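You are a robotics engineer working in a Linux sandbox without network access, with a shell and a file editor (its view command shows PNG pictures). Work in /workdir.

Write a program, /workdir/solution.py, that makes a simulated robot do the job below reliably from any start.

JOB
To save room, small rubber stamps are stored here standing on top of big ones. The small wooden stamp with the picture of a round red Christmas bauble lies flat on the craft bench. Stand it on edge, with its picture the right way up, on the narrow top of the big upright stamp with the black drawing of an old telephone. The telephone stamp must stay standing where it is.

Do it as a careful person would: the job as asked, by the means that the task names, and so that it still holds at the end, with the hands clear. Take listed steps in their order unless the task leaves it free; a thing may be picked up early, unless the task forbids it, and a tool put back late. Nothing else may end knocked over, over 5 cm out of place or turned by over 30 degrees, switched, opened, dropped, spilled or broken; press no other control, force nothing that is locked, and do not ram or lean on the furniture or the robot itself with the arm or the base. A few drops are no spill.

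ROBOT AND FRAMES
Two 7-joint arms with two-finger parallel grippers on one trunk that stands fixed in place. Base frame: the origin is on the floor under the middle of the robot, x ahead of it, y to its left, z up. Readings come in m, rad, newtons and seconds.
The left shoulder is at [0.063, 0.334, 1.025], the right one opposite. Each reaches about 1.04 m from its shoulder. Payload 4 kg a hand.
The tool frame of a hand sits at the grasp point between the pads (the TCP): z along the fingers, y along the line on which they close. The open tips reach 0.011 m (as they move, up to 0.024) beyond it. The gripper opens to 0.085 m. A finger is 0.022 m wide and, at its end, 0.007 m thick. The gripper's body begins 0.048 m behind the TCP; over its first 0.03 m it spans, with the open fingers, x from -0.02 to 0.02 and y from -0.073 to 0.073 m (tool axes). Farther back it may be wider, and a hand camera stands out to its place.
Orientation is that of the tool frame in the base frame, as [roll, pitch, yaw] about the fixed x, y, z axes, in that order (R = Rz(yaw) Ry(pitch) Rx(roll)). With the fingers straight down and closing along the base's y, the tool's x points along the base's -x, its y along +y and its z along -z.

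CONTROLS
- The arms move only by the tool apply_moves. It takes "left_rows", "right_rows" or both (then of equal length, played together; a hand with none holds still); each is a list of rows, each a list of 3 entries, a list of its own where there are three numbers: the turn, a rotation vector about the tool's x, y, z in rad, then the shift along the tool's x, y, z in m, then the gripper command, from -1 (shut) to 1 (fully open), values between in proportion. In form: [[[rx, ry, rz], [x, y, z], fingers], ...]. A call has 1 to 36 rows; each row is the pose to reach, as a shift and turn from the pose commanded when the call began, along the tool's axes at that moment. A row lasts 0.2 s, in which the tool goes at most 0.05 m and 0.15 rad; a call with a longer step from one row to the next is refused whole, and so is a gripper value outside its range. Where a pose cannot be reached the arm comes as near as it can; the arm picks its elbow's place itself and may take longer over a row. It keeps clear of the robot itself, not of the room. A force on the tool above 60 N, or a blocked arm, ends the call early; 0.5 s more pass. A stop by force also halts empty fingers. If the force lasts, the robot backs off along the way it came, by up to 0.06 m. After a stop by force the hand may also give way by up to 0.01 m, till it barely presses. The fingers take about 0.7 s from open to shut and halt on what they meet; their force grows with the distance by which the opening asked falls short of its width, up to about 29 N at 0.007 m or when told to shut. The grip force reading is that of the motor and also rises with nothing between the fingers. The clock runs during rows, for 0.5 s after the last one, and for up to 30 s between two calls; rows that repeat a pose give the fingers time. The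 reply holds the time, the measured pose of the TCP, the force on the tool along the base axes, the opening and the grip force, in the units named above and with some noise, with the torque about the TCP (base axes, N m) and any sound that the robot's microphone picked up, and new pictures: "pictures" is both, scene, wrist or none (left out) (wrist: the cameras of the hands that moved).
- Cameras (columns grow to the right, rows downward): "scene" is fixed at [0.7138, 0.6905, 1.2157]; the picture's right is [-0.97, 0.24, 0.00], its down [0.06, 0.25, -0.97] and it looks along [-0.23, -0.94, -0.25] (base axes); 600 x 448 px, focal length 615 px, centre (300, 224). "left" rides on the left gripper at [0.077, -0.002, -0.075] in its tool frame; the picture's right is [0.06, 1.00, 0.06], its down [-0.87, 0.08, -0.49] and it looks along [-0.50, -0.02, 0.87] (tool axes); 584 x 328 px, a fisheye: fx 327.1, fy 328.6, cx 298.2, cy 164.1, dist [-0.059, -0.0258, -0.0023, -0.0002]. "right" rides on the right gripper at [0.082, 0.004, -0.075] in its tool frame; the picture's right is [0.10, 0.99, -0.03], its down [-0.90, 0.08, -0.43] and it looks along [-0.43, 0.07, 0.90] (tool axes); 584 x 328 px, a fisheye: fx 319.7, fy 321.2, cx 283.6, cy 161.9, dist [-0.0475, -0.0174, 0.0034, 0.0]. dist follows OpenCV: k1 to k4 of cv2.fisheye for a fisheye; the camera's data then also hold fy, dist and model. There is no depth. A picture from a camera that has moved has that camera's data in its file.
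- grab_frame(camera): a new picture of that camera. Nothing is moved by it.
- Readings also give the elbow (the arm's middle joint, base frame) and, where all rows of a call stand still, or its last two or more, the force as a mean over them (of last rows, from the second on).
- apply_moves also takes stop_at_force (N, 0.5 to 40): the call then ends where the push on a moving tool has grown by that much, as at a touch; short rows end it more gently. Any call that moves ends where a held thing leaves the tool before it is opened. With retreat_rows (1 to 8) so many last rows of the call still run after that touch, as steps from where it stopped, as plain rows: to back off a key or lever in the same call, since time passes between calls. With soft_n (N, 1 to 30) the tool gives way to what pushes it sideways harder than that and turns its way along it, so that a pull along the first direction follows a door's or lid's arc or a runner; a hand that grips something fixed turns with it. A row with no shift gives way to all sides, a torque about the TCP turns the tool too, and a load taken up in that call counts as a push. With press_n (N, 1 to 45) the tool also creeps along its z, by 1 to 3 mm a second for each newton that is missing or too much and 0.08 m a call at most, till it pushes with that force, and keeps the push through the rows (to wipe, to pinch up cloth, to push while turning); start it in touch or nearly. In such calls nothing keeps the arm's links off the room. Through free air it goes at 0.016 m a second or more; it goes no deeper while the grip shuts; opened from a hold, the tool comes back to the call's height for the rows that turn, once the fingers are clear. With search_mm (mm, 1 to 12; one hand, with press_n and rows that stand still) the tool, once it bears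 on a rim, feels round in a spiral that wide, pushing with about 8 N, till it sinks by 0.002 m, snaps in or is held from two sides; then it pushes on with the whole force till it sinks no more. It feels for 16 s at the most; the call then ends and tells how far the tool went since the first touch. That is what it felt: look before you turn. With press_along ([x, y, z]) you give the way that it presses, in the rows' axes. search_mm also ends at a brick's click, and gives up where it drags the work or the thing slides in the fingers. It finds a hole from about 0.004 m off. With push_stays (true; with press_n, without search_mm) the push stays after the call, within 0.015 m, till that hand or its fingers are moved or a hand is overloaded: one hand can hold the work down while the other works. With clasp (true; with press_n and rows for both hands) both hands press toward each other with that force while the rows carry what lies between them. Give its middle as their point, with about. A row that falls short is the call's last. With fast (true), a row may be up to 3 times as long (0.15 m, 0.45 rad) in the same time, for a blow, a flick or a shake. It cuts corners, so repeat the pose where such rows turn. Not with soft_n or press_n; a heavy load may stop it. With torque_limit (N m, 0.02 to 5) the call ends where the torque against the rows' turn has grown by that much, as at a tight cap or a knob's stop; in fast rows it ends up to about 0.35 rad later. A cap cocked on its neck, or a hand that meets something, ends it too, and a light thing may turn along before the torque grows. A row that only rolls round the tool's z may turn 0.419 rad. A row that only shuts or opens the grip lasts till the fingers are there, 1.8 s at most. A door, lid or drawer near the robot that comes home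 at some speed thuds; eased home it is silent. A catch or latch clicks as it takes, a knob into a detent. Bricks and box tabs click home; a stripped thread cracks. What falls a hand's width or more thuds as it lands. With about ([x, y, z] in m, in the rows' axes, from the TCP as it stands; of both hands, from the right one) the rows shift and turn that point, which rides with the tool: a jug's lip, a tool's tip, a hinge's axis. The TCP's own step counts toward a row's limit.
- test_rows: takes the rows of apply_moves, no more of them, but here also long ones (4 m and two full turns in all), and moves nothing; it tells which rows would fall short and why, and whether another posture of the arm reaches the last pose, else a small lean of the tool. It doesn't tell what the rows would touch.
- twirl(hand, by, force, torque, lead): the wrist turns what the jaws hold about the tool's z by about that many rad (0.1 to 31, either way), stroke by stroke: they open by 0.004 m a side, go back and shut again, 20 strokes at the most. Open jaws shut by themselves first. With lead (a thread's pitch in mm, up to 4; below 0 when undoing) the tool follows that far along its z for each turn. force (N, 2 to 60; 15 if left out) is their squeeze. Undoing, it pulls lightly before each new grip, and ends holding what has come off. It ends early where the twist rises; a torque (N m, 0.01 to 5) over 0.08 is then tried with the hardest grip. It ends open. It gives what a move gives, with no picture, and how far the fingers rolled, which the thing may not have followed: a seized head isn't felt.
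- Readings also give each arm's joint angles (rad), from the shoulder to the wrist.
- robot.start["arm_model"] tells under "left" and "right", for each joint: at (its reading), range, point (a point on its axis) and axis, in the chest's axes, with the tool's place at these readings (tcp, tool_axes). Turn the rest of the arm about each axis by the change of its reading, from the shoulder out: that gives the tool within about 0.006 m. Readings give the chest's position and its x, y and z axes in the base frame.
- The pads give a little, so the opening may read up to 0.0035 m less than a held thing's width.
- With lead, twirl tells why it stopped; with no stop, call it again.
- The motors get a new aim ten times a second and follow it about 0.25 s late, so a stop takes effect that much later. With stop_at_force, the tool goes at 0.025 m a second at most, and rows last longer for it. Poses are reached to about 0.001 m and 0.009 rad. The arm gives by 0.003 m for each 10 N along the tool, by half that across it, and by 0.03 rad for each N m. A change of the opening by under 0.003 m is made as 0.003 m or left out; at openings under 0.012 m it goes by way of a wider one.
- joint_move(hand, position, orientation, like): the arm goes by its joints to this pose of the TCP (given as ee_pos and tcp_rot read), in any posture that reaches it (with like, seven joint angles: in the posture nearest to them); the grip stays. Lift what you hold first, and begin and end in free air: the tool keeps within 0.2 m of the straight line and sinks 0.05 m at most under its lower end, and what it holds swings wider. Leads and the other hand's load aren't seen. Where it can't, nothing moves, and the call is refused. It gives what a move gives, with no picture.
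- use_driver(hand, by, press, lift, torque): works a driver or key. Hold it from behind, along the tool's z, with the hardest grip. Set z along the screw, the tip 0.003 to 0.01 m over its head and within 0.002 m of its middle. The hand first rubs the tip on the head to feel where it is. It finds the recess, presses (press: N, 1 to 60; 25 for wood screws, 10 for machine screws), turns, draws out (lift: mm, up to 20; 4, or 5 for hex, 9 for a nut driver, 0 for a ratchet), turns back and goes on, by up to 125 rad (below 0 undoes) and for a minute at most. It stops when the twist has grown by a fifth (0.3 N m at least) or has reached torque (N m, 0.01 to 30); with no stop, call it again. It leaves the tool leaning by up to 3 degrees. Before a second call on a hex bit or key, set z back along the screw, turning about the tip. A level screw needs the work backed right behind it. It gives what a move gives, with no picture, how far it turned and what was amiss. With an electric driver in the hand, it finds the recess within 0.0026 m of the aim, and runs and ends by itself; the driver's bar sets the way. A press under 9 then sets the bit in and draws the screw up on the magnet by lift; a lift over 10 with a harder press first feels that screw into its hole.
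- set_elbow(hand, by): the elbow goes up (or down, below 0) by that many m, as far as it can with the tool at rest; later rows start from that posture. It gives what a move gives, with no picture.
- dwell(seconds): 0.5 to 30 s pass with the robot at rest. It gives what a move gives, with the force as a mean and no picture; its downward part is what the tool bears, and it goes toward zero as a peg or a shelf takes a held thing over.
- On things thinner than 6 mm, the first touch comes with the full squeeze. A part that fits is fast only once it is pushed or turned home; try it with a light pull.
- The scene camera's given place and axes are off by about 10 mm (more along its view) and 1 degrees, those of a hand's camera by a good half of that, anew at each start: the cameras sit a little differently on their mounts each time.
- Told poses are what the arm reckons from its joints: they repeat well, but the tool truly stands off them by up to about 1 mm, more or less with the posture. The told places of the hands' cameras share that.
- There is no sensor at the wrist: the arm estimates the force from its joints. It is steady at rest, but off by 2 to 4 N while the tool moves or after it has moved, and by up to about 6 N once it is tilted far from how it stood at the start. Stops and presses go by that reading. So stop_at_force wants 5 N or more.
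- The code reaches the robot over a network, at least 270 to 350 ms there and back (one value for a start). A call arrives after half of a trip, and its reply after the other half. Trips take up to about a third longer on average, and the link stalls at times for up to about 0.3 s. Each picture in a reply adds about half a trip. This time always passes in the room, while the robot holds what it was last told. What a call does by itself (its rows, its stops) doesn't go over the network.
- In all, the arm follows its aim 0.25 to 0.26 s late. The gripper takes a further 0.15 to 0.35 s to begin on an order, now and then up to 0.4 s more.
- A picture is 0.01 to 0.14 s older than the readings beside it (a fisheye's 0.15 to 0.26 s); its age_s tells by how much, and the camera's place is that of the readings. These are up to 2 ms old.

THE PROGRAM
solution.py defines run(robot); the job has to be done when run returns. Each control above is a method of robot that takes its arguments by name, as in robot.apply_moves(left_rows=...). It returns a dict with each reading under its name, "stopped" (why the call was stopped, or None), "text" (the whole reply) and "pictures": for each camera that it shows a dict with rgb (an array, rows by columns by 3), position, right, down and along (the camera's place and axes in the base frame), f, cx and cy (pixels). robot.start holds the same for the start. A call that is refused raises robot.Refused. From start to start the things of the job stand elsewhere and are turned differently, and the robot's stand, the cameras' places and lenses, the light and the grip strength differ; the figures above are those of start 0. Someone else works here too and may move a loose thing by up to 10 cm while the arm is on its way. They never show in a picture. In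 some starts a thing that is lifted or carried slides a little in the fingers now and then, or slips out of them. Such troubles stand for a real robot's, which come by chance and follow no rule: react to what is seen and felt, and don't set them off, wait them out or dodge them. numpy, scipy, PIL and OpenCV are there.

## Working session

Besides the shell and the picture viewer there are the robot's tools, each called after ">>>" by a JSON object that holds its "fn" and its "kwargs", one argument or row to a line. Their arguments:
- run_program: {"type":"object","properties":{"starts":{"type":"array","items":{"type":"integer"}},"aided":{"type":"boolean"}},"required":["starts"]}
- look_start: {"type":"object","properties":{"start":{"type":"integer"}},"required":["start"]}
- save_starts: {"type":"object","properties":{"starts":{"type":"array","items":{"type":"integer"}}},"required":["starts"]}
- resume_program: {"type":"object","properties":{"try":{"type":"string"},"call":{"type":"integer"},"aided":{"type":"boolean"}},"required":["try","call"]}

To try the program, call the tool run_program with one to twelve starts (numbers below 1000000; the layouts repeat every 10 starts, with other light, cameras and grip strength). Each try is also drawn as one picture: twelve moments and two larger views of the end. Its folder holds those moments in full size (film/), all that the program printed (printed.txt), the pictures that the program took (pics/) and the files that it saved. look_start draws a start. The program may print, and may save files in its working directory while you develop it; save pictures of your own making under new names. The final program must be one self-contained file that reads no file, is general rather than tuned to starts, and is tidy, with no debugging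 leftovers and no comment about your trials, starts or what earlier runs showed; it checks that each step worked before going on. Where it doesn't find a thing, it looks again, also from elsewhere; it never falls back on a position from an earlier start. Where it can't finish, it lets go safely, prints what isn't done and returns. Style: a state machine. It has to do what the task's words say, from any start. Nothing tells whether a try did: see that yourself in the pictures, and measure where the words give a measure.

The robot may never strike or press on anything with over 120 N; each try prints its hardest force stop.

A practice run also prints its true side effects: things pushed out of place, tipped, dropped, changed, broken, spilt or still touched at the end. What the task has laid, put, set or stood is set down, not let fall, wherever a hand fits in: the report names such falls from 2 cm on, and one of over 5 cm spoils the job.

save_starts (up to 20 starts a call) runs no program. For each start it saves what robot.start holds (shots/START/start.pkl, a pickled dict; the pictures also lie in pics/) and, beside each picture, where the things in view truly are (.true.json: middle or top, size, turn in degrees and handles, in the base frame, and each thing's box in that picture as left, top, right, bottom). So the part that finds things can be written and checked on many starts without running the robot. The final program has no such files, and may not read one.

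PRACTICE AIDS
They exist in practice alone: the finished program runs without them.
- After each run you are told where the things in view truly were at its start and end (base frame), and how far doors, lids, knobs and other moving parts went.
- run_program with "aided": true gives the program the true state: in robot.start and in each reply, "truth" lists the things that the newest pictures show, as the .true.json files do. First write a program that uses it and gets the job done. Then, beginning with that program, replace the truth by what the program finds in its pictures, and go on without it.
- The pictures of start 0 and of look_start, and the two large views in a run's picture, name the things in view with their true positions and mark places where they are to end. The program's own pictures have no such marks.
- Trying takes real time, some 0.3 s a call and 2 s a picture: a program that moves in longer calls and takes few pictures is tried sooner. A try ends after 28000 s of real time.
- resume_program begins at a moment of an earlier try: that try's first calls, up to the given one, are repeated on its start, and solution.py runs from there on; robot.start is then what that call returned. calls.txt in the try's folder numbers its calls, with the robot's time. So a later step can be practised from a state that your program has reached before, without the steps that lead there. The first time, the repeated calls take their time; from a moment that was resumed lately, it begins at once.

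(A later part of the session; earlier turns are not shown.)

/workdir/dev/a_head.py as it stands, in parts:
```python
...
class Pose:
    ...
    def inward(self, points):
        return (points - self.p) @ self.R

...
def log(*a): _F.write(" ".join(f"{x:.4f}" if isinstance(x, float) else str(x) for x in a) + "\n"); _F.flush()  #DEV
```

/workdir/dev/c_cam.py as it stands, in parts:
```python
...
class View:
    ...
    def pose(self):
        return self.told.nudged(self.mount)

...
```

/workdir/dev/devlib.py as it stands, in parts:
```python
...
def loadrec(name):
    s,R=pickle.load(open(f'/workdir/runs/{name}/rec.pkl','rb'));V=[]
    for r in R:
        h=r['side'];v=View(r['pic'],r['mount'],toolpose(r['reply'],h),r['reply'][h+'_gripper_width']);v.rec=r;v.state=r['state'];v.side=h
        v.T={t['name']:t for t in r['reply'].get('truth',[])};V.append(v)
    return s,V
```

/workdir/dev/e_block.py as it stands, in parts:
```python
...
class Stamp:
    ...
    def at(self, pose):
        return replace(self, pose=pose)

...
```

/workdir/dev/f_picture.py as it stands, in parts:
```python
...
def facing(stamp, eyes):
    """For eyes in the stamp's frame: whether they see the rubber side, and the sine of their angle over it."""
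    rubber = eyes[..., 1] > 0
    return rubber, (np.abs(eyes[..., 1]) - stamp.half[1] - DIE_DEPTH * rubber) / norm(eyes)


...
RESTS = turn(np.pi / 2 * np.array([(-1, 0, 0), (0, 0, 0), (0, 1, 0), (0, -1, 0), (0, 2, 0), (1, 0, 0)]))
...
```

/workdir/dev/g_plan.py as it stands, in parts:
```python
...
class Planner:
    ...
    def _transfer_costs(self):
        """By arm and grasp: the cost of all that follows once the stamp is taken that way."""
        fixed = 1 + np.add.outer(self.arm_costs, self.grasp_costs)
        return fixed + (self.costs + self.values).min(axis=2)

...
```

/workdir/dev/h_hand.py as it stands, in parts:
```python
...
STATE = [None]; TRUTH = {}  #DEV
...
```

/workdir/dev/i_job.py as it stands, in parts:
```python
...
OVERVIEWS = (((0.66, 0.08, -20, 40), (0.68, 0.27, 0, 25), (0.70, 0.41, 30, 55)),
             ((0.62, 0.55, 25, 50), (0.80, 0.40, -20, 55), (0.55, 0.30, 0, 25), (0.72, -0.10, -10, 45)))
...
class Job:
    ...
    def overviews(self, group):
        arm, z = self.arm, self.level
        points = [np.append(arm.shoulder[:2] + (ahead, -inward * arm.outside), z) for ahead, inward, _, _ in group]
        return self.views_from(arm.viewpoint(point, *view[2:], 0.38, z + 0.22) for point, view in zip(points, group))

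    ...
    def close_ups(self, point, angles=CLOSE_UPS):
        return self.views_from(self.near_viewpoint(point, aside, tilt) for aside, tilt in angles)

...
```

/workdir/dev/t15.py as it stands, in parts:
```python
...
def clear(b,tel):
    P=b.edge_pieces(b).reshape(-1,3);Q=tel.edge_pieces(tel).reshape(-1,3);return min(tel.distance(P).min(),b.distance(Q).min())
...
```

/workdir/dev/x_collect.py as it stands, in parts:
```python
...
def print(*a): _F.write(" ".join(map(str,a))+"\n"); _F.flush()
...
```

View /workdir/o.png

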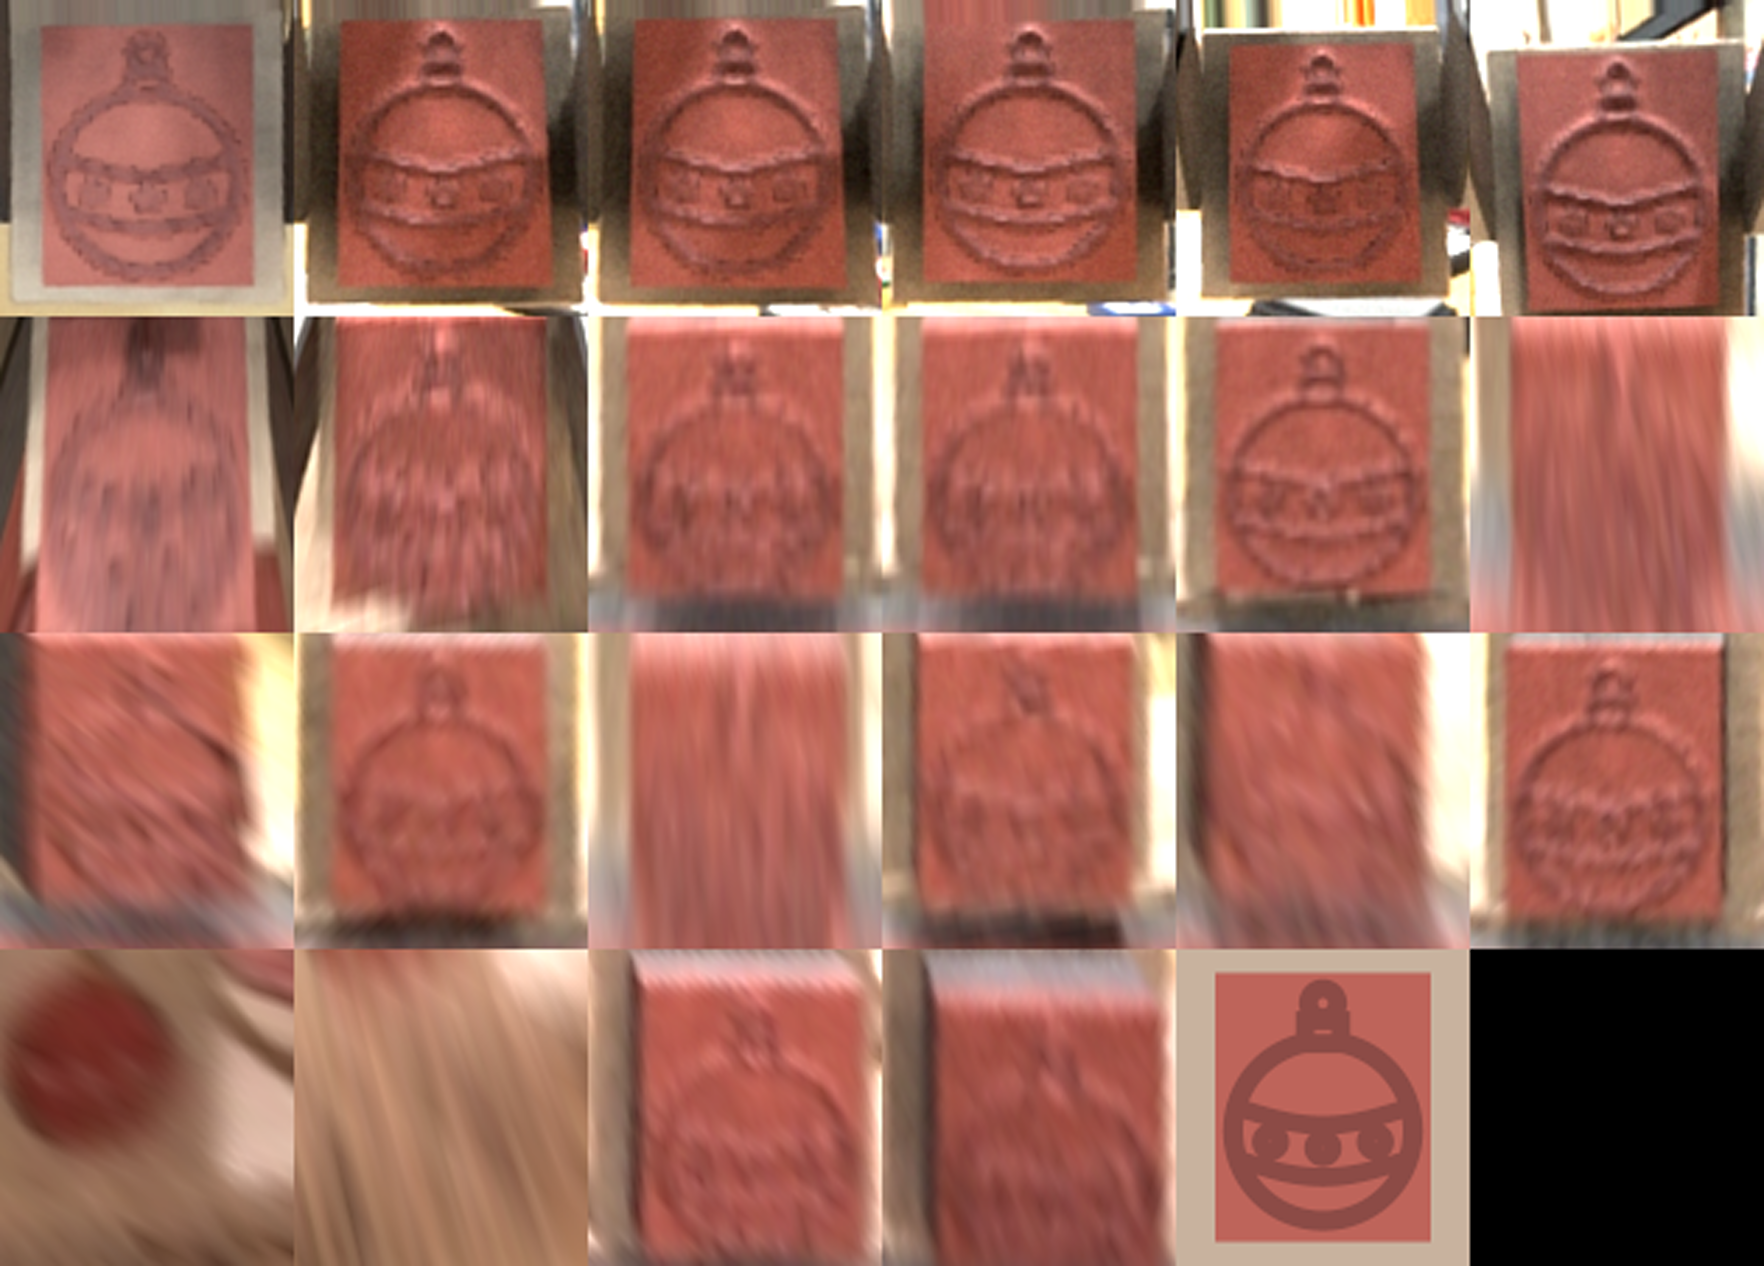

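```bash
cd /workdir/dev; cat g_plan.py h_hand.py; ls ../runs | tr '\n' ' '
```

```text
from f_picture import *  #DEV


# ---------------------------------------------------------------------------------------------
# Planning
# ---------------------------------------------------------------------------------------------

CLUTTER_HEIGHT = 0.028
FULL_OPENING = 0.085
PLAY = 0.022                # how much wider than the stamp the fingers open
LIFT = 0.04
SAFE_GAPS = (0.025, 0.015, 0.008, 0.018)
CAMERA = np.array([0.08, 0.0, -0.077])
SIGHT = np.array([-0.43, 0.0, 0.9])


def hand_spheres(opening):
    """Fingers, linkage, wrist and camera as rows of x, y, z and radius in the tool frame."""
    y, tip = opening / 2, tip_reach(max(opening - PLAY, 0))
    fingers = [(x, y + 0.004, tip - 0.005, 0.006) for x in (-0.006, 0.006)]
    fingers += [(0, y + 0.005, tip - 0.022, 0.012), (0, y + 0.012, -0.033, 0.018), (0, 0.052, -0.065, 0.023)]
    body = [(0, 0, -0.07, 0.024), (-0.05, 0, -0.11, 0.025), (0.045, 0, -0.17, 0.045), (*CAMERA, 0.026)]
    body += [(0, 0, z, 0.047) for z in (-0.115, -0.18, -0.245, -0.31)]
    return np.vstack([fingers, np.multiply(fingers, (1, -1, 1, 1)), body])


OPEN_HAND = hand_spheres(FULL_OPENING)


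def spaced(poses, step=0.03, angle=0.11):
    """The path with poses put in between, so that no step is longer or turns farther than given."""
    path = poses[:1]
    for a, b in zip(poses, poses[1:]):
        count = int(np.ceil(max(norm(b.p - a.p) / step, a.angle_to(b) / angle) - 1e-6))
        path += [a.toward(b, (k + 1) / count) for k in range(count)]
    return path


def before_grasp(tool):
    return tool.shifted(0.02 * UP - 0.06 * tool.R[:, 2])


def lifted(arm, tool, by=LIFT):
    return arm.within_reach(tool.shifted(by * UP), 0.002)


@dataclass
class Surroundings:
    """What the hand keeps clear of; small is the small stamp, or the place where it would be most in the way."""
    bench: Bench = None
    telephone: Stamp = None
    small: Stamp = None

    def gaps(self, p, R, spheres):
        """For tool poses (p, R): the hand's distance to the telephone stamp, the bench, clutter and the small stamp."""
        middles, radii = p[:, None] + spheres[:, :3] @ R.transpose(0, 2, 1), spheres[:, 3]
        gaps = np.ones((4,) + middles.shape[:2])
        if self.telephone:
            gaps[0] = self.telephone.distance(middles) - radii
        if self.bench:
            height = middles[..., 2] - self.bench.z
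            gaps[1] = np.where(radii > 0.015, height - radii, height - radii + 0.012)
            gaps[2] = np.hypot(self.bench.clutter_distance(middles), np.maximum(height - CLUTTER_HEIGHT, 0)) - radii
        if self.small:
            gaps[3] = self.small.distance(middles) - radii
        return gaps.min(axis=2)

    def gaps_along(self, path, spheres):
        return self.gaps(np.array([pose.p for pose in path]), np.array([pose.R for pose in path]), spheres)

    def is_clear(self, path, spheres):
        """Whether the path keeps its distance from everything, or at least as much of it as its ends do."""
        gaps = self.gaps_along(path, spheres)
        return np.all(gaps.min(axis=1) > np.minimum(SAFE_GAPS, gaps[:, [0, -1]].min(axis=1) - 0.003))

    def routes(self, arm, a, b, spheres=OPEN_HAND):
        """Clear paths from a to b, rolling the hand the short way and, if that is long too, the other way."""
        axis = np.cross(a.R[:, 2], b.R[:, 2])
        swing = unit(axis) * np.arctan2(norm(axis), a.R[:, 2] @ b.R[:, 2])
        short = rotvec((turn(swing) @ a.R).T @ b.R)[2]
        for roll in [short] + [short - 2 * np.pi * np.sign(short)] * int(abs(short) > 1.8):
            t = np.linspace(0, 1, 3 + int(max(norm(b.p - a.p) / 0.025, np.hypot(roll, norm(swing)) / 0.1)))
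            R = turn(np.outer(t, swing)) @ a.R @ turn(np.outer(t * roll, UP))
            for rise, ramp in ((0, 0.7), (0, 0.3), (0, 0), (0.04, 0.2), (0.07, 0), (0.12, 0), (0.17, 0)):
                p, top = a.p + np.outer(t, b.p - a.p), max(a.p[2], b.p[2]) + rise
                p[:, 2] = top
                if ramp:
                    p[:, 2] = np.minimum(np.interp(t, (0, ramp), (a.p[2], top)),
                                         np.interp(1 - t, (0, ramp), (b.p[2], top)))
                path = spaced([a] + [arm.within_reach(Pose(*pose), 0.004) for pose in zip(p, R)] + [b])
                if self.is_clear(path, spheres):
                    yield path
                    break

    def carries(self, arm, step, tool):
        """Paths that bring the held stamp from the tool's pose to just over its target, never beyond the bench."""
        place = step.target @ step.held.inverse()
        telephone, bench = self.gaps_along([place], hand_spheres(step.width + PLAY))[:2, 0]
        if telephone < 0.002 or bench < 0.007 or arm.slack(place.p, place.R) < 0 or place.R[2, 2] > -0.12:
            return
        over = lifted(arm, place, 0.025 if step.final else LIFT)
        spheres = np.vstack([hand_spheres(step.width), (*step.held.p, 0.038)])
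        for path in replace(self, small=None).routes(arm, tool, over, spheres):
            depths = self.bench.depth(np.array([pose.p for pose in path]))
            if depths.min() > min(0.03, depths[0] - 0.01, depths[-1] - 0.01):
                yield path


@dataclass
class Transfer:
    """One pick and place: which arm holds the stamp how, and where it sets it down."""
    side: str
    grasp: int
    held: Pose
    width: float
    target: Pose
    final: bool
    path: list = None


class Planner:
    """Finds the cheapest chain of grasps and set-downs that ends on the telephone stamp."""

    def __init__(self, arms, working_arm, surroundings, stamp):
        self.arms, self.stamp = arms, stamp
        self.arm_costs = np.array([0.0 if arm is working_arm else 0.25 for arm in arms.values()])
        self.surroundings = replace(surroundings, small=None)
        self.holds, self.widths, self.grasp_costs = zip(*self._grasps())
        self.p, self.R, self.rest_costs, self.final = map(np.array, zip(*self._rests()))
        self.costs = self._hold_costs(self.p, self.R, self.final, self.holds, self.widths)
        onward = np.where(self.final, 0.0, np.inf)
        for _ in range(3):
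            self.values = self.rest_costs + onward
            onward = np.where(self.final, 0.0, (self.costs + self._transfer_costs()[..., None]).min(axis=(0, 1)))
        self.values = self.rest_costs + onward

    def _grasps(self):
        """The stamp's pose in the tool frame, the width held, and a cost for grasps that show it poorly."""
        stamp = self.stamp
        for axis, sign, angle in product(range(3), (1, -1), np.radians(np.arange(0, 360, 10))):
            y = sign * np.eye(3)[axis]
            z = turn(angle * y) @ np.eye(3)[axis - 1]
            x = np.cross(y, z)
            width = 2 * stamp.half[axis] + DIE_DEPTH * (axis == 1)
            tip = 0.01 * z + (0, DIE_DEPTH / 2 * (axis == 1), 0)
            if abs(z[1]) > 0.3:
                far_face = stamp.half[1] + DIE_DEPTH * (z[1] > 0)
                tip[1] -= np.sign(z[1]) * max(abs(tip[1]) + 0.011 * abs(x[1]) + 0.003 - far_face, 0)
            tool = Pose(tip - tip_reach(width) * z, np.column_stack([x, y, z]))
            rubber, steepness = facing(stamp, tool.outward(CAMERA))
            yield tool.inverse(), width, np.interp(steepness, (0.1, 0.2, 0.4), (0.7, 0.15, 0.0)) + 0.2 * rubber

    def _rests(self):
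        """Where the stamp may be set down: place, turn, cost, and whether that finishes the job."""
        bench, telephone = self.surroundings.bench, self.surroundings.telephone
        for along, askew, reverse in product((0, -0.01, 0.01), np.radians([0, -6, 6, -15, 15]), (0, 1)):
            on_top = Pose(np.array([along, 0, telephone.half[2] + self.stamp.half[2]]),
                          turn((askew + np.pi * reverse) * UP))
            pose = telephone.pose @ on_top
            yield pose.p, pose.R, 50 * abs(along) + 15 * abs(askew) + 0.1 * reverse, True
        spots = Grid(0.03, x=(0.45, 0.9), y=(-0.42, 0.43)).points(bench.z).reshape(-1, 3)
        spots = spots[(bench.room(spots) > 0.05) & (telephone.distance(spots) > 0.085)]
        costs = (0.5 * (norm(spots - self.stamp.pose.p) + norm(spots - telephone.pose.p))
                 + 6 * np.maximum(0.1 - bench.depth(spots), 0) + 5 * np.maximum(0.14 - telephone.distance(spots), 0))
        chosen = []
        for i in np.argsort(spots[:, 0]):
            if len(chosen) < 40 and all(norm(spots[i] - spots[j]) > 0.04 for j in chosen):
                chosen.append(i)
        for R, face_cost in zip(resting_turns(24), np.repeat((0.0, 0.2, 0.4, 0.4, 0.4, 0.8), 24)):
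            height = self.stamp.rest_height(R)
            for i in chosen:
                yield spots[i] + height * UP, R, costs[i] + face_cost, False

    def _hold_costs(self, p, R, on_top, holds, widths):
        """Cost of holding the stamp as it rests, by arm, hold and rest; inf where that can't be done."""
        costs = np.full((len(self.arms), len(holds), len(p)), np.inf)
        for g, (held, width) in enumerate(zip(holds, widths)):
            tool = held.inverse()
            upward = R[:, 2] @ tool.R
            fit = np.flatnonzero((np.abs(upward[:, 1]) < 0.15) & (upward[:, 2] < -0.3))
            tool_p, tool_R = p[fit] + R[fit] @ tool.p, R[fit] @ tool.R
            spheres = hand_spheres(width + PLAY)
            telephone, bench, clutter, _ = np.minimum(
                self.surroundings.gaps(tool_p, tool_R, spheres),
                self.surroundings.gaps(tool_p + 0.015 * UP - 0.045 * tool_R[:, :, 2], tool_R, spheres))
            telephone = telephone + 0.035 * (on_top[fit] & (telephone > 0.004))
            cost = (np.interp(telephone, (0.006, 0.02, 0.04), (3, 0.6, 0), left=np.inf)
                    + np.interp(bench, (0.008, 0.015), (0.3, 0), left=np.inf)
                    + np.interp(clutter, (-0.015, 0.0, 0.008), (4, 0.7, 0), left=np.inf)
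                    + np.interp(-upward[fit, 2], (0.3, 0.5, 0.7), (0.4, 0.1, 0)))
            for a, arm in enumerate(self.arms.values()):
                slack = arm.slack(tool_p + 0.03 * UP, tool_R)
                wrist = tool_p - arm.hand * tool_R[:, :, 2]
                outward = np.sum(unit(wrist - arm.shoulder) * tool_R[:, :, 2], axis=1)
                costs[a, g, fit] = (cost + np.interp(slack, (0.004, 0.015, 0.04), (0.8, 0.25, 0), left=np.inf)
                                    + np.interp(outward, (-0.6, -0.3), (0.5, 0), left=np.inf)
                                    + np.interp(np.abs(wrist[:, 1]), (0.48, 0.56), (0, 0.3), right=np.inf))
        return costs

    def _transfer_costs(self):
        """By arm and grasp: the cost of all that follows once the stamp is taken that way."""
        fixed = 1 + np.add.outer(self.arm_costs, self.grasp_costs)
        return fixed + (self.costs + self.values).min(axis=2)

    def _targets(self, costs, count):
        """The cheapest rests that differ in the stamp's turn."""
        found = []
        for s in np.argsort(costs)[:400]:
            if np.isfinite(costs[s]) and not any(np.allclose(self.R[s], self.R[other]) for other in found):
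                found.append(s)
                if len(found) == count:
                    break
        return found

    def transfers(self, pose, on_top, banned):
        """First steps for the stamp resting at pose, best first, each with its path."""
        take = self._hold_costs(pose.p[None], pose.R[None], np.array([on_top]), self.holds, self.widths)[..., 0]
        totals, sides, options = take + self._transfer_costs() + self.arm_costs[:, None], list(self.arms), []
        for a, g in zip(*np.nonzero(np.isfinite(totals))):
            if (sides[a], g) not in banned:
                onward = self.costs[a, g] + self.values
                options += [(totals[a, g] + onward[s] - onward.min(), sides[a], g, s) for s in self._targets(onward, 8)]
        for cost, side, g, s in sorted(options)[:150]:
            arm = self.arms[side]
            step = Transfer(side, g, self.holds[g], self.widths[g], Pose(self.p[s], self.R[s]), self.final[s])
            grasp = pose @ step.held.inverse()
            start = arm.within_reach(before_grasp(grasp), 0.002)
            for carry in self.surroundings.carries(arm, step, lifted(arm, grasp)):
                step.path = spaced([start, grasp] + carry)
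                if arm.strain(arm.postures(start), step.path).min() < 0.3:
                    step.cost = cost  #DEV
                    yield step
                    break

    def set_downs(self, step):
        """Other places for a stamp that is already held, best first."""
        costs = self._hold_costs(self.p, self.R, self.final, [step.held], [step.width])
        costs = costs[list(self.arms).index(step.side), 0] + np.minimum(self.values, 50)
        return [replace(step, target=Pose(self.p[s], self.R[s]), final=self.final[s]) for s in self._targets(costs, 30)]
from g_plan import *  #DEV


# ---------------------------------------------------------------------------------------------
# One arm of the robot
# ---------------------------------------------------------------------------------------------

REC = []  #DEV
class Hindered(Exception):
    """A move could not be made, or ended before its goal."""


def tool_turn(heading, tilt):
    """Fingers tilted from straight down toward the heading, camera on the upper side."""
    return turn(heading * UP) @ turn([0, -tilt, 0]) @ np.diag([1.0, -1.0, -1.0])


class Arm(Kinematics):
    """Moves one arm, and keeps its camera's correction."""

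    def __init__(self, robot, side):
        super().__init__(robot.start, side)
        self.robot, self.side, self.reply = robot, side, robot.start
        self.mount = np.zeros(6)
        self.grip = 1.0
        self.parked = False

    @property
    def pose(self):
        return Pose(np.array(self.reply[self.side + "_ee_pos"]),
                    Rotation.from_euler("xyz", self.reply[self.side + "_tcp_rot"]).as_matrix())

    @property
    def joints(self):
        return np.array(self.reply[self.side + "_joint angles"])

    @property
    def opening(self):
        return self.reply[self.side + "_gripper_width"]

    def is_at(self, pose, within=0.006):
        return norm(self.pose.p - pose.p) < within and self.pose.angle_to(pose) < 8 * within

    def _rows(self, path):
        """The path as rows, with turns that run on smoothly past half a circle."""
        rows, last = [], np.zeros(3)
        for step in (self.pose.inverse() @ pose for pose in path):
            short = rotvec(step.R)
            long = short - 2 * np.pi * unit(short)
            last = short if norm(short - last) <= norm(long - last) else long
            rows.append([last.tolist(), step.p.tolist(), self.grip])
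        return {self.side + "_rows": rows}

    def _play(self, path, **options):
        self.reply = self.robot.apply_moves(**self._rows(path), **options)
        r = self.reply; log("   ", r["t"], self.side[0], len(path), "err", np.round((self.pose.p - path[-1].p) * 1000, 1), round(float(self.pose.angle_to(path[-1])), 3), "F", r[self.side + "_force"], "w", self.opening, r["stopped"] or "", [l for l in r["text"].split("\n") if not l.startswith(("t:", "left_", "right_", "chest"))] or "")  #DEV

    def follow(self, path, **options):
        """Goes along a path, in as many calls as it takes."""
        while path:
            path = spaced([self.pose] + path, 0.045, 0.12)[1:] or [self.pose]
            part = list(takewhile(lambda pose: self.pose.angle_to(pose) < 2.2, path[:36]))
            self._play(part, **options)
            if self.reply["stopped"] or not self.is_at(part[-1]):
                raise Hindered(self.reply["stopped"] or "the arm fell short")
            path = path[len(part):]

    def can_follow(self, path):
        picks = np.unique(np.linspace(0, len(path) - 1, 36).round().astype(int))
        reply = self.robot.test_rows(**self._rows([path[i] for i in picks]))
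        log("    test", reply["text"][:200])  #DEV
        return not any("fall short" in key for key in reply)

    def touch_down(self, by):
        """Lowers the hand slowly by up to that much; tells whether it met something."""
        goal = self.pose.shifted(-by * UP)
        self._play(spaced([self.pose, goal], max(0.0005, by / 35))[1:], stop_at_force=6)
        return bool(self.reply["stopped"]) or self.pose.p[2] > goal.p[2] + 0.003

    def set_opening(self, opening):
        self.grip = float(np.clip(2 * opening / FULL_OPENING - 1, -1, 1))
        self._play([self.pose] * 3)

    def look(self):
        self._play([self.pose], pictures="wrist")
        pictures = self.reply["pictures"]
        if self.side not in pictures:
            pictures = self.robot.grab_frame(camera=self.side)["pictures"]
        REC.append(dict(side=self.side, reply=self.reply, pic=pictures[self.side], mount=self.mount, state=STATE[0]))  #DEV
        TRUTH.update({t["name"]: t for t in self.reply.get("truth", [])})  #DEV
        return View(pictures[self.side], self.mount, self.pose, self.opening)

    def viewpoint(self, point, aside, tilt, distance, lowest):
        """A pose that shows the point; aside turns the view from the shoulder's line toward the other arm."""
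        line = point - self.shoulder
        R = tool_turn(np.arctan2(line[1], line[0]) - self.outside * np.radians(aside), np.radians(tilt))
        sight = R @ SIGHT
        nearest = point - R @ CAMERA
        return self.within_reach(Pose(nearest - sight * max(distance, (nearest[2] - lowest) / sight[2]), R))

    def travel(self, surroundings, goal, onward=()):
        """Brings the empty hand to the goal, in a posture from which it can follow the onward path; tells if it did."""
        self.parked = False
        for route in surroundings.routes(self, self.pose, goal):
            if self.strain([self.joints], route + list(onward))[0] < 0.25 and self.can_follow(route):
                self.follow(route)
                return True
        safe = surroundings.bench.z + 0.26 if surroundings.bench else max(self.pose.p[2], goal.p[2])
        here, there = (self.within_reach(pose.shifted(max(safe - pose.p[2], 0) * UP), 0.03)
                       for pose in (self.pose, goal))
        up, down = (next(surroundings.routes(self, *ends), None) for ends in ((self.pose, here), (there, goal)))
        if up is None or down is None:
            log("    NO WAY")  #DEV
            return False
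        postures = self.postures(there)
        costs = self.strain(postures, down + list(onward)) + 0.02 * norm(postures - self.joints)
        if not np.isfinite(costs.min()):
            log("    NO POSTURE")  #DEV
            return False
        if self.pose.p[2] < safe - 0.01:
            self.follow(up)
        for best in np.argsort(costs)[:min(3, np.isfinite(costs).sum())]:
            try:
                self.reply = self.robot.joint_move(
                    hand=self.side, position=there.p.tolist(), like=postures[best].tolist(),
                    orientation=Rotation.from_matrix(there.R).as_euler("xyz").tolist())
            except self.robot.Refused as e:  #DEV
                log("REFUSED", e); continue  #DEV
            except self.robot.Refused:
                continue
            log("    joint_move", self.reply["t"], postures[best].round(2), self.joints.round(2), costs[best], self.reply["stopped"])  #DEV
            if not self.is_at(there):
                raise Hindered(self.reply["stopped"] or "the arm fell short")
            self.follow(down)
            return True
        return False

    def park(self, surroundings):
        if not self.parked:
            place = self.shoulder + (0.48, 0.14 * self.outside, 0.18)
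            self.parked = self.travel(surroundings, Pose(place, tool_turn(0.2 * self.outside, 0.5)))
STATE = [None]; TRUTH = {}  #DEV
def terr(st, name="bauble stamp"):  #DEV
    t = TRUTH.get(name); P = st.pose; c = P.outward(np.array([0, .0025, 0]))  #DEV
    s = f"[{len(REC) - 1}] {name[:3]} {c.round(4)} yaw {np.degrees(np.arctan2(P.R[1, 0], P.R[0, 0])):.1f} tilt {np.degrees(np.arccos(np.clip(P.R[2, 2], -1, 1))):.1f} w {st.half[0] * 2000:.1f} score {st.score:.2f}"  #DEV
    REC[-1].setdefault("fits", []).append((name, P.p, P.R, st.half))  #DEV
    return s + (f" | ERR {np.round((c - t['centre']) * 1000, 1)} true {t['yaw']} {t['tilt']}" if t else "")  #DEV
002_start0 003_start1 003_start18 004_start0 004_start2 004_start3 004_start4 004_start5 004_start6 004_start7 004_start9 005_start3 006_start10 006_start11 006_start12 006_start14 006_start15 006_start16 006_start17 006_start19 006_start8 007_start13 007_start14 007_start16 007_start17 007_start20 007_start21 008_start16 008_start17 008_start21 008_start22 008_start23 008_start24 008_start25 008_start26 008_start27 008_start28 008_start29 008_start30 009_start31 009_start32 009_start33 009_start34 009_start35 009_start36 009_start37 009_start38 009_start39 009_start40 009_start41 009_start42 010_start43 010_start44 010_start45 010_start46 010_start47 010_start48 010_start49 010_start50 010_start51 010_start52 010_start53 010_start54 
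```

```bash
cd /workdir/dev; cat a_head.py c_cam.py build.sh
```

```text
"""Stands the small bauble stamp, picture upright, on the narrow top of the telephone stamp."""
from contextlib import suppress
from dataclasses import dataclass, replace
from itertools import combinations, product, takewhile

import cv2
import numpy as np
from scipy import ndimage
from scipy.optimize import least_squares
from scipy.spatial.transform import Rotation

UP = np.array([0.0, 0.0, 1.0])


def turn(vector):
    return Rotation.from_rotvec(vector).as_matrix()


def rotvec(matrix):
    return Rotation.from_matrix(matrix).as_rotvec()


def norm(v):
    return np.linalg.norm(v, axis=-1)


def unit(v):
    return v / np.maximum(norm(v), 1e-12)[..., None]


@dataclass
class Pose:
    p: np.ndarray
    R: np.ndarray

    def __matmul__(self, other):
        return Pose(self.p + self.R @ other.p, self.R @ other.R)

    def inverse(self):
        return Pose(-self.R.T @ self.p, self.R.T)

    def shifted(self, by):
        return Pose(self.p + by, self.R)

    def nudged(self, step):
        """Shifted by step[:3] and turned by step[3:6], both in its own axes."""
        return self @ Pose(step[:3], turn(step[3:6]))

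    def outward(self, points):
        return points @ self.R.T + self.p

    def inward(self, points):
        return (points - self.p) @ self.R

    def angle_to(self, other):
        return norm(rotvec(self.R.T @ other.R))

    def toward(self, other, part):
        return Pose(self.p + part * (other.p - self.p), self.R @ turn(part * rotvec(self.R.T @ other.R)))
import pickle, time  #DEV
np.set_printoptions(precision=4, suppress=True, linewidth=200)  #DEV
_F = open("dev.txt", "w")  #DEV
def log(*a): _F.write(" ".join(f"{x:.4f}" if isinstance(x, float) else str(x) for x in a) + "\n"); _F.flush()  #DEV
from b_kin import *  #DEV


# ---------------------------------------------------------------------------------------------
# Cameras
# ---------------------------------------------------------------------------------------------

class View:
    """One picture; mount is the camera's shared correction (shift and turn in its own axes)."""

    def __init__(self, picture, mount, tool=None, opening=0.085):
        self.rgb = np.asarray(picture["rgb"], np.float32)
        axes = np.array([picture["right"], picture["down"], picture["along"]], float).T
        self.told = Pose(np.array(picture["position"], float), turn(rotvec(axes)))
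        self.focal = np.array([picture["f"], picture.get("fy", picture["f"])], float)
        self.centre = np.array([picture["cx"], picture["cy"]], float) - 0.5
        self.dist = np.array(picture["dist"], float) if picture.get("model") == "fisheye" else None
        self.mount, self.tool = mount, tool
        self.usable = self._usable_pixels(opening)

    @property
    def pose(self):
        return self.told.nudged(self.mount)

    def _bent(self, angle):
        return angle * np.polyval(np.append(self.dist[::-1], 1.0), angle ** 2)

    def project(self, points):
        local = self.pose.inward(points)
        aside = np.maximum(norm(local[..., :2]), 1e-9)
        angle = np.arctan2(aside, local[..., 2])
        radius = np.tan(angle) if self.dist is None else self._bent(angle)
        radius = np.where(angle < 1.25, radius, 10.0)
        return local[..., :2] * (radius / aside)[..., None] * self.focal + self.centre

    def local_rays(self, pixels):
        flat = (np.asarray(pixels, float) - self.centre) / self.focal
        radius = np.maximum(norm(flat), 1e-9)
        angle = np.arctan(radius)
        if self.dist is not None:
            for _ in range(12):
                angle = np.minimum(angle + radius - self._bent(angle), 1.4)
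        return np.concatenate([flat * (np.sin(angle) / radius)[..., None], np.cos(angle)[..., None]], axis=-1)

    def rays(self, pixels):
        return self.local_rays(pixels) @ self.pose.R.T

    def at_height(self, pixels, z):
        rays, eye = self.rays(pixels), self.pose.p
        return eye + rays * ((z - eye[2]) / np.minimum(rays[..., 2:], -1e-3))

    def sample(self, points, image=None):
        """The image's values where a 2-d array of points falls, and whether each point is in plain view."""
        pixels = self.project(points).astype(np.float32)
        values = cv2.remap(self.rgb if image is None else image, pixels, None, cv2.INTER_LINEAR,
                           borderMode=cv2.BORDER_REPLICATE)
        return values, cv2.remap(self.usable, pixels, None, cv2.INTER_NEAREST) > 0

    def outline(self, corners):
        """The pixels covered by the convex body with these corners."""
        hull = cv2.convexHull(self.project(corners).astype(np.int32))
        return cv2.fillConvexPoly(np.zeros(self.rgb.shape[:2], np.uint8), hull, 1) > 0

    def _usable_pixels(self, opening):
        """Leaves out the lens's dark rim and the hand's own fingers."""
        usable = np.ones(self.rgb.shape[:2], np.uint8)
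        if self.tool is not None:
            rows, columns = np.indices(usable.shape)
            usable[norm((np.stack([columns, rows], axis=-1) - self.centre) / self.focal) > 0.9] = 0
            dark = (cv2.blur(self.rgb.max(axis=2), (3, 3)) < 60).astype(np.uint8)
            labels = cv2.connectedComponents(cv2.morphologyEx(dark, cv2.MORPH_OPEN, np.ones((5, 5))))[1]
            usable[np.isin(labels, labels[-1][labels[-1] > 0])] = 0
            for side in (-1, 1):
                corners = [(x, side * (opening / 2 + y), tip_reach(opening) + z)
                           for x in (-0.012, 0.012) for y in (0.0, 0.014) for z in (0.001, -0.036)]
                usable[self.outline(self.tool.outward(np.array(corners)))] = 0
        return cv2.erode(usable, np.ones((5, 5)), borderValue=0)


def tip_reach(opening):
    """How far the fingertips stand beyond the TCP."""
    return np.interp(opening, [0.0, 0.024, 0.052, 0.07, 0.085], [0.024, 0.0237, 0.0205, 0.0165, 0.011])


class Grid:
    """A level raster over the work area: rows along x, columns along y."""

    def __init__(self, step, x=(0.4, 1.15), y=(-0.6, 0.6)):
        self.step, self.origin = step, np.array([x[0], y[0]])
        self.xy = np.stack(np.meshgrid(np.arange(*x, step), np.arange(*y, step), indexing="ij"), axis=-1)

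    def points(self, z):
        return np.dstack([self.xy, np.full(self.xy.shape[:2], z)])

    def place(self, cells, z):
        return np.column_stack([self.origin + np.reshape(cells, (-1, 2)) * self.step, np.full(len(cells), z)])

    def read(self, raster, points):
        cells = np.round((points[..., :2] - self.origin) / self.step).astype(int)
        cells = np.clip(cells, 0, np.array(raster.shape[:2]) - 1)
        return raster[cells[..., 0], cells[..., 1]]


def matching_rays(views, z):
    """Corners seen in two views, found in their projections on a level plane: (i, j, rays in i, rays in j)."""
    grid, half, search = Grid(0.00125), 8, 26
    flat = []
    for view in views:
        grey, seen = view.sample(grid.points(z), view.rgb.mean(axis=2))
        seen &= unit(view.pose.p - grid.points(z))[..., 2] > 0.4
        inner = cv2.erode(seen.astype(np.uint8), np.ones((2 * half + 3,) * 2), borderValue=0)
        rim = half + search
        inner[:rim] = inner[-rim - 1:] = inner[:, :rim] = inner[:, -rim - 1:] = 0
        flat.append((cv2.GaussianBlur(grey, (0, 0), 0.9), inner))
    pairs = []
    for i, (grey, inner) in enumerate(flat):
        for j in range(i + 1, len(flat)):
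            other, other_inner = flat[j]
            corners = cv2.goodFeaturesToTrack(grey, 120, 0.001, 8, mask=inner & other_inner, blockSize=9)
            here, there = [], []
            for c, r in ([] if corners is None else corners[:, 0].astype(int)):
                fit = cv2.matchTemplate(other[r - rim:r + rim + 1, c - rim:c + rim + 1],
                                        grey[r - half:r + half + 1, c - half:c + half + 1], cv2.TM_CCOEFF_NORMED)
                a, b = np.unravel_index(fit.argmax(), fit.shape)
                if fit[a, b] < 0.85 or min(a, b) < 1 or max(a, b) >= 2 * search:
                    continue
                near = fit[a - 1:a + 2, b - 1:b + 2].astype(float)
                slope = np.array([near[2, 1] - near[0, 1], near[1, 2] - near[1, 0]]) / 2
                mixed = (near[2, 2] + near[0, 0] - near[2, 0] - near[0, 2]) / 4
                curve = -np.array([[near[:, 1] @ [1, -2, 1], mixed], [mixed, near[1] @ [1, -2, 1]]])
                if np.linalg.eigvalsh(curve)[0] > 0.012 and other_inner[r + a - search, c + b - search]:
                    here.append((r, c))
                    there.append(np.array([r + a - search, c + b - search]) + np.linalg.solve(curve, slope))
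            if here:
                pairs.append((i, j, views[i].local_rays(views[i].project(grid.place(here, z))),
                              views[j].local_rays(views[j].project(grid.place(there, z)))))
    return pairs


def crossings(poses, pairs):
    """For each pair of rays: the angle by which they miss each other, and where they come closest."""
    misses, points = [], []
    for i, j, rays_i, rays_j in pairs:
        a, b, base = rays_i @ poses[i].R.T, rays_j @ poses[j].R.T, poses[j].p - poses[i].p
        across = np.cross(a, b)
        far = np.sum(np.cross(base, b) * across, axis=1) / np.maximum(norm(across) ** 2, 1e-6)
        misses.append(across @ base / np.maximum(np.hypot(norm(np.cross(base, a)), norm(np.cross(base, b))), 1e-6))
        points.append(poses[i].p + a * far[:, None])
    return np.concatenate(misses), np.concatenate(points)


def calibrate(views, z):
    """Corrects the views' shared mount; returns the points seen twice."""
    pairs = matching_rays(views, z)
    if sum(len(pair[2]) for pair in pairs) < 30:
        return np.zeros((0, 3))
    spread = np.concatenate([np.repeat([0.004, 0.007], 3)] + [np.repeat([0.0003, 0.0007], 3)] * len(views))

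    def poses(x):
        return [view.told.nudged(x[:6]).nudged(own) for view, own in zip(views, x[6:].reshape(-1, 6))]

    def residuals(x, noise):
        miss = crossings(poses(x), pairs)[0] / noise
        return np.concatenate([0.5 * miss / np.sqrt(1 + miss ** 2 / 4), x / spread])

    x = np.append(views[0].mount, np.zeros(6 * len(views)))
    for noise in (0.006, 0.002, 0.0008):
        x = least_squares(residuals, x, x_scale=spread, args=(noise,), max_nfev=12).x
    views[0].mount[:] = x[:6]
    miss, points = crossings(poses(x), pairs)
    return points[np.abs(miss) < 0.0015]
#!/bin/bash
# build.sh dev|final [extra files]
cd /workdir/dev; m=$1; shift
if [ $m = final ]; then cat [a-i]_*.py "$@" | grep -v '#DEV$' > ../solution.py
else cat [a-i]_*.py "$@" | grep -v '^from [a-i]_.*#DEV$' > ../solution.py; fi
python3 -m py_compile ../solution.py; rm -rf ../__pycache__
```

```bash
cd /workdir/dev; cat > x_flip.py <<'E'


# practice harness: first sets the stamp down on another face, then does the job from there
WANT = {}
_Planner, _fit_held = Planner, fit_held
def wanted(R):
    face = np.array([np.allclose(RESTS[WANT["face"]][2], r[2], atol=0.15) for r in R])
    return face & ((R[:, 0, 1] < -0.5) | (WANT["face"] == 5))
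class Planner(_Planner):
    def __init__(self, arms, arm, surroundings, stamp):
        super().__init__(arms, arm, surroundings, stamp)
        if WANT and wanted(stamp.pose.R[None])[0]:
            log("REACHED", WANT); WANT.clear()
        if WANT:
            goal = wanted(self.R) & ~self.final
            onward = np.where(goal, 0.0, np.inf)
            for _ in range(4):
                self.values = np.where(self.final, np.inf, self.rest_costs + onward)
                onward = np.where(goal, 0.0, (self.costs + self._transfer_costs()[..., None]).min(axis=(0, 1)))
            self.values = np.where(self.final, np.inf, self.rest_costs + onward)
_Job = Job
class Job(_Job):
    def __init__(self, robot):
        super().__init__(robot)
        WANT["face"] = FACE_CHOICE[int(abs(robot.start["left_ee_pos"][0]) * 1e4) % len(FACE_CHOICE)]; log("WANT", WANT)
    def check(self):
        state = super().check()
        return self.locate if WANT and wanted(self.stamp.pose.R[None])[0] else state
    def finish(self):
        super().finish()
        STATE[0] = "extra"
        list(self.close_ups(self.stamp.pose.p)); list(self.overviews(OVERVIEWS[0]))
FACE_CHOICE = (5, 5, 5, 1, 4, 2)
E
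cat > x_blind.py <<'E'
def fit_held(view, stamp, held):
    if facing(stamp, (view.tool @ held).inward(view.pose.p))[0]:
        return stamp.at(view.tool @ held)
    return _fit_held(view, stamp, held)
E
./build.sh dev x_flip.py x_blind.py; python3 - <<'E'
import sys; sys.path.insert(0,'/workdir/dev')
from devlib import *
s,V=loadrec('008_start22'); print(V[-1].T.get('bauble stamp'))
E
```

```text
{'name': 'bauble stamp', 'centre': [0.744, 0.113, 0.975], 'size': [0.052, 0.024, 0.056], 'yaw': 0.0, 'tilt': 0, 'foot_top_z': [0.947, 1.003]}
```

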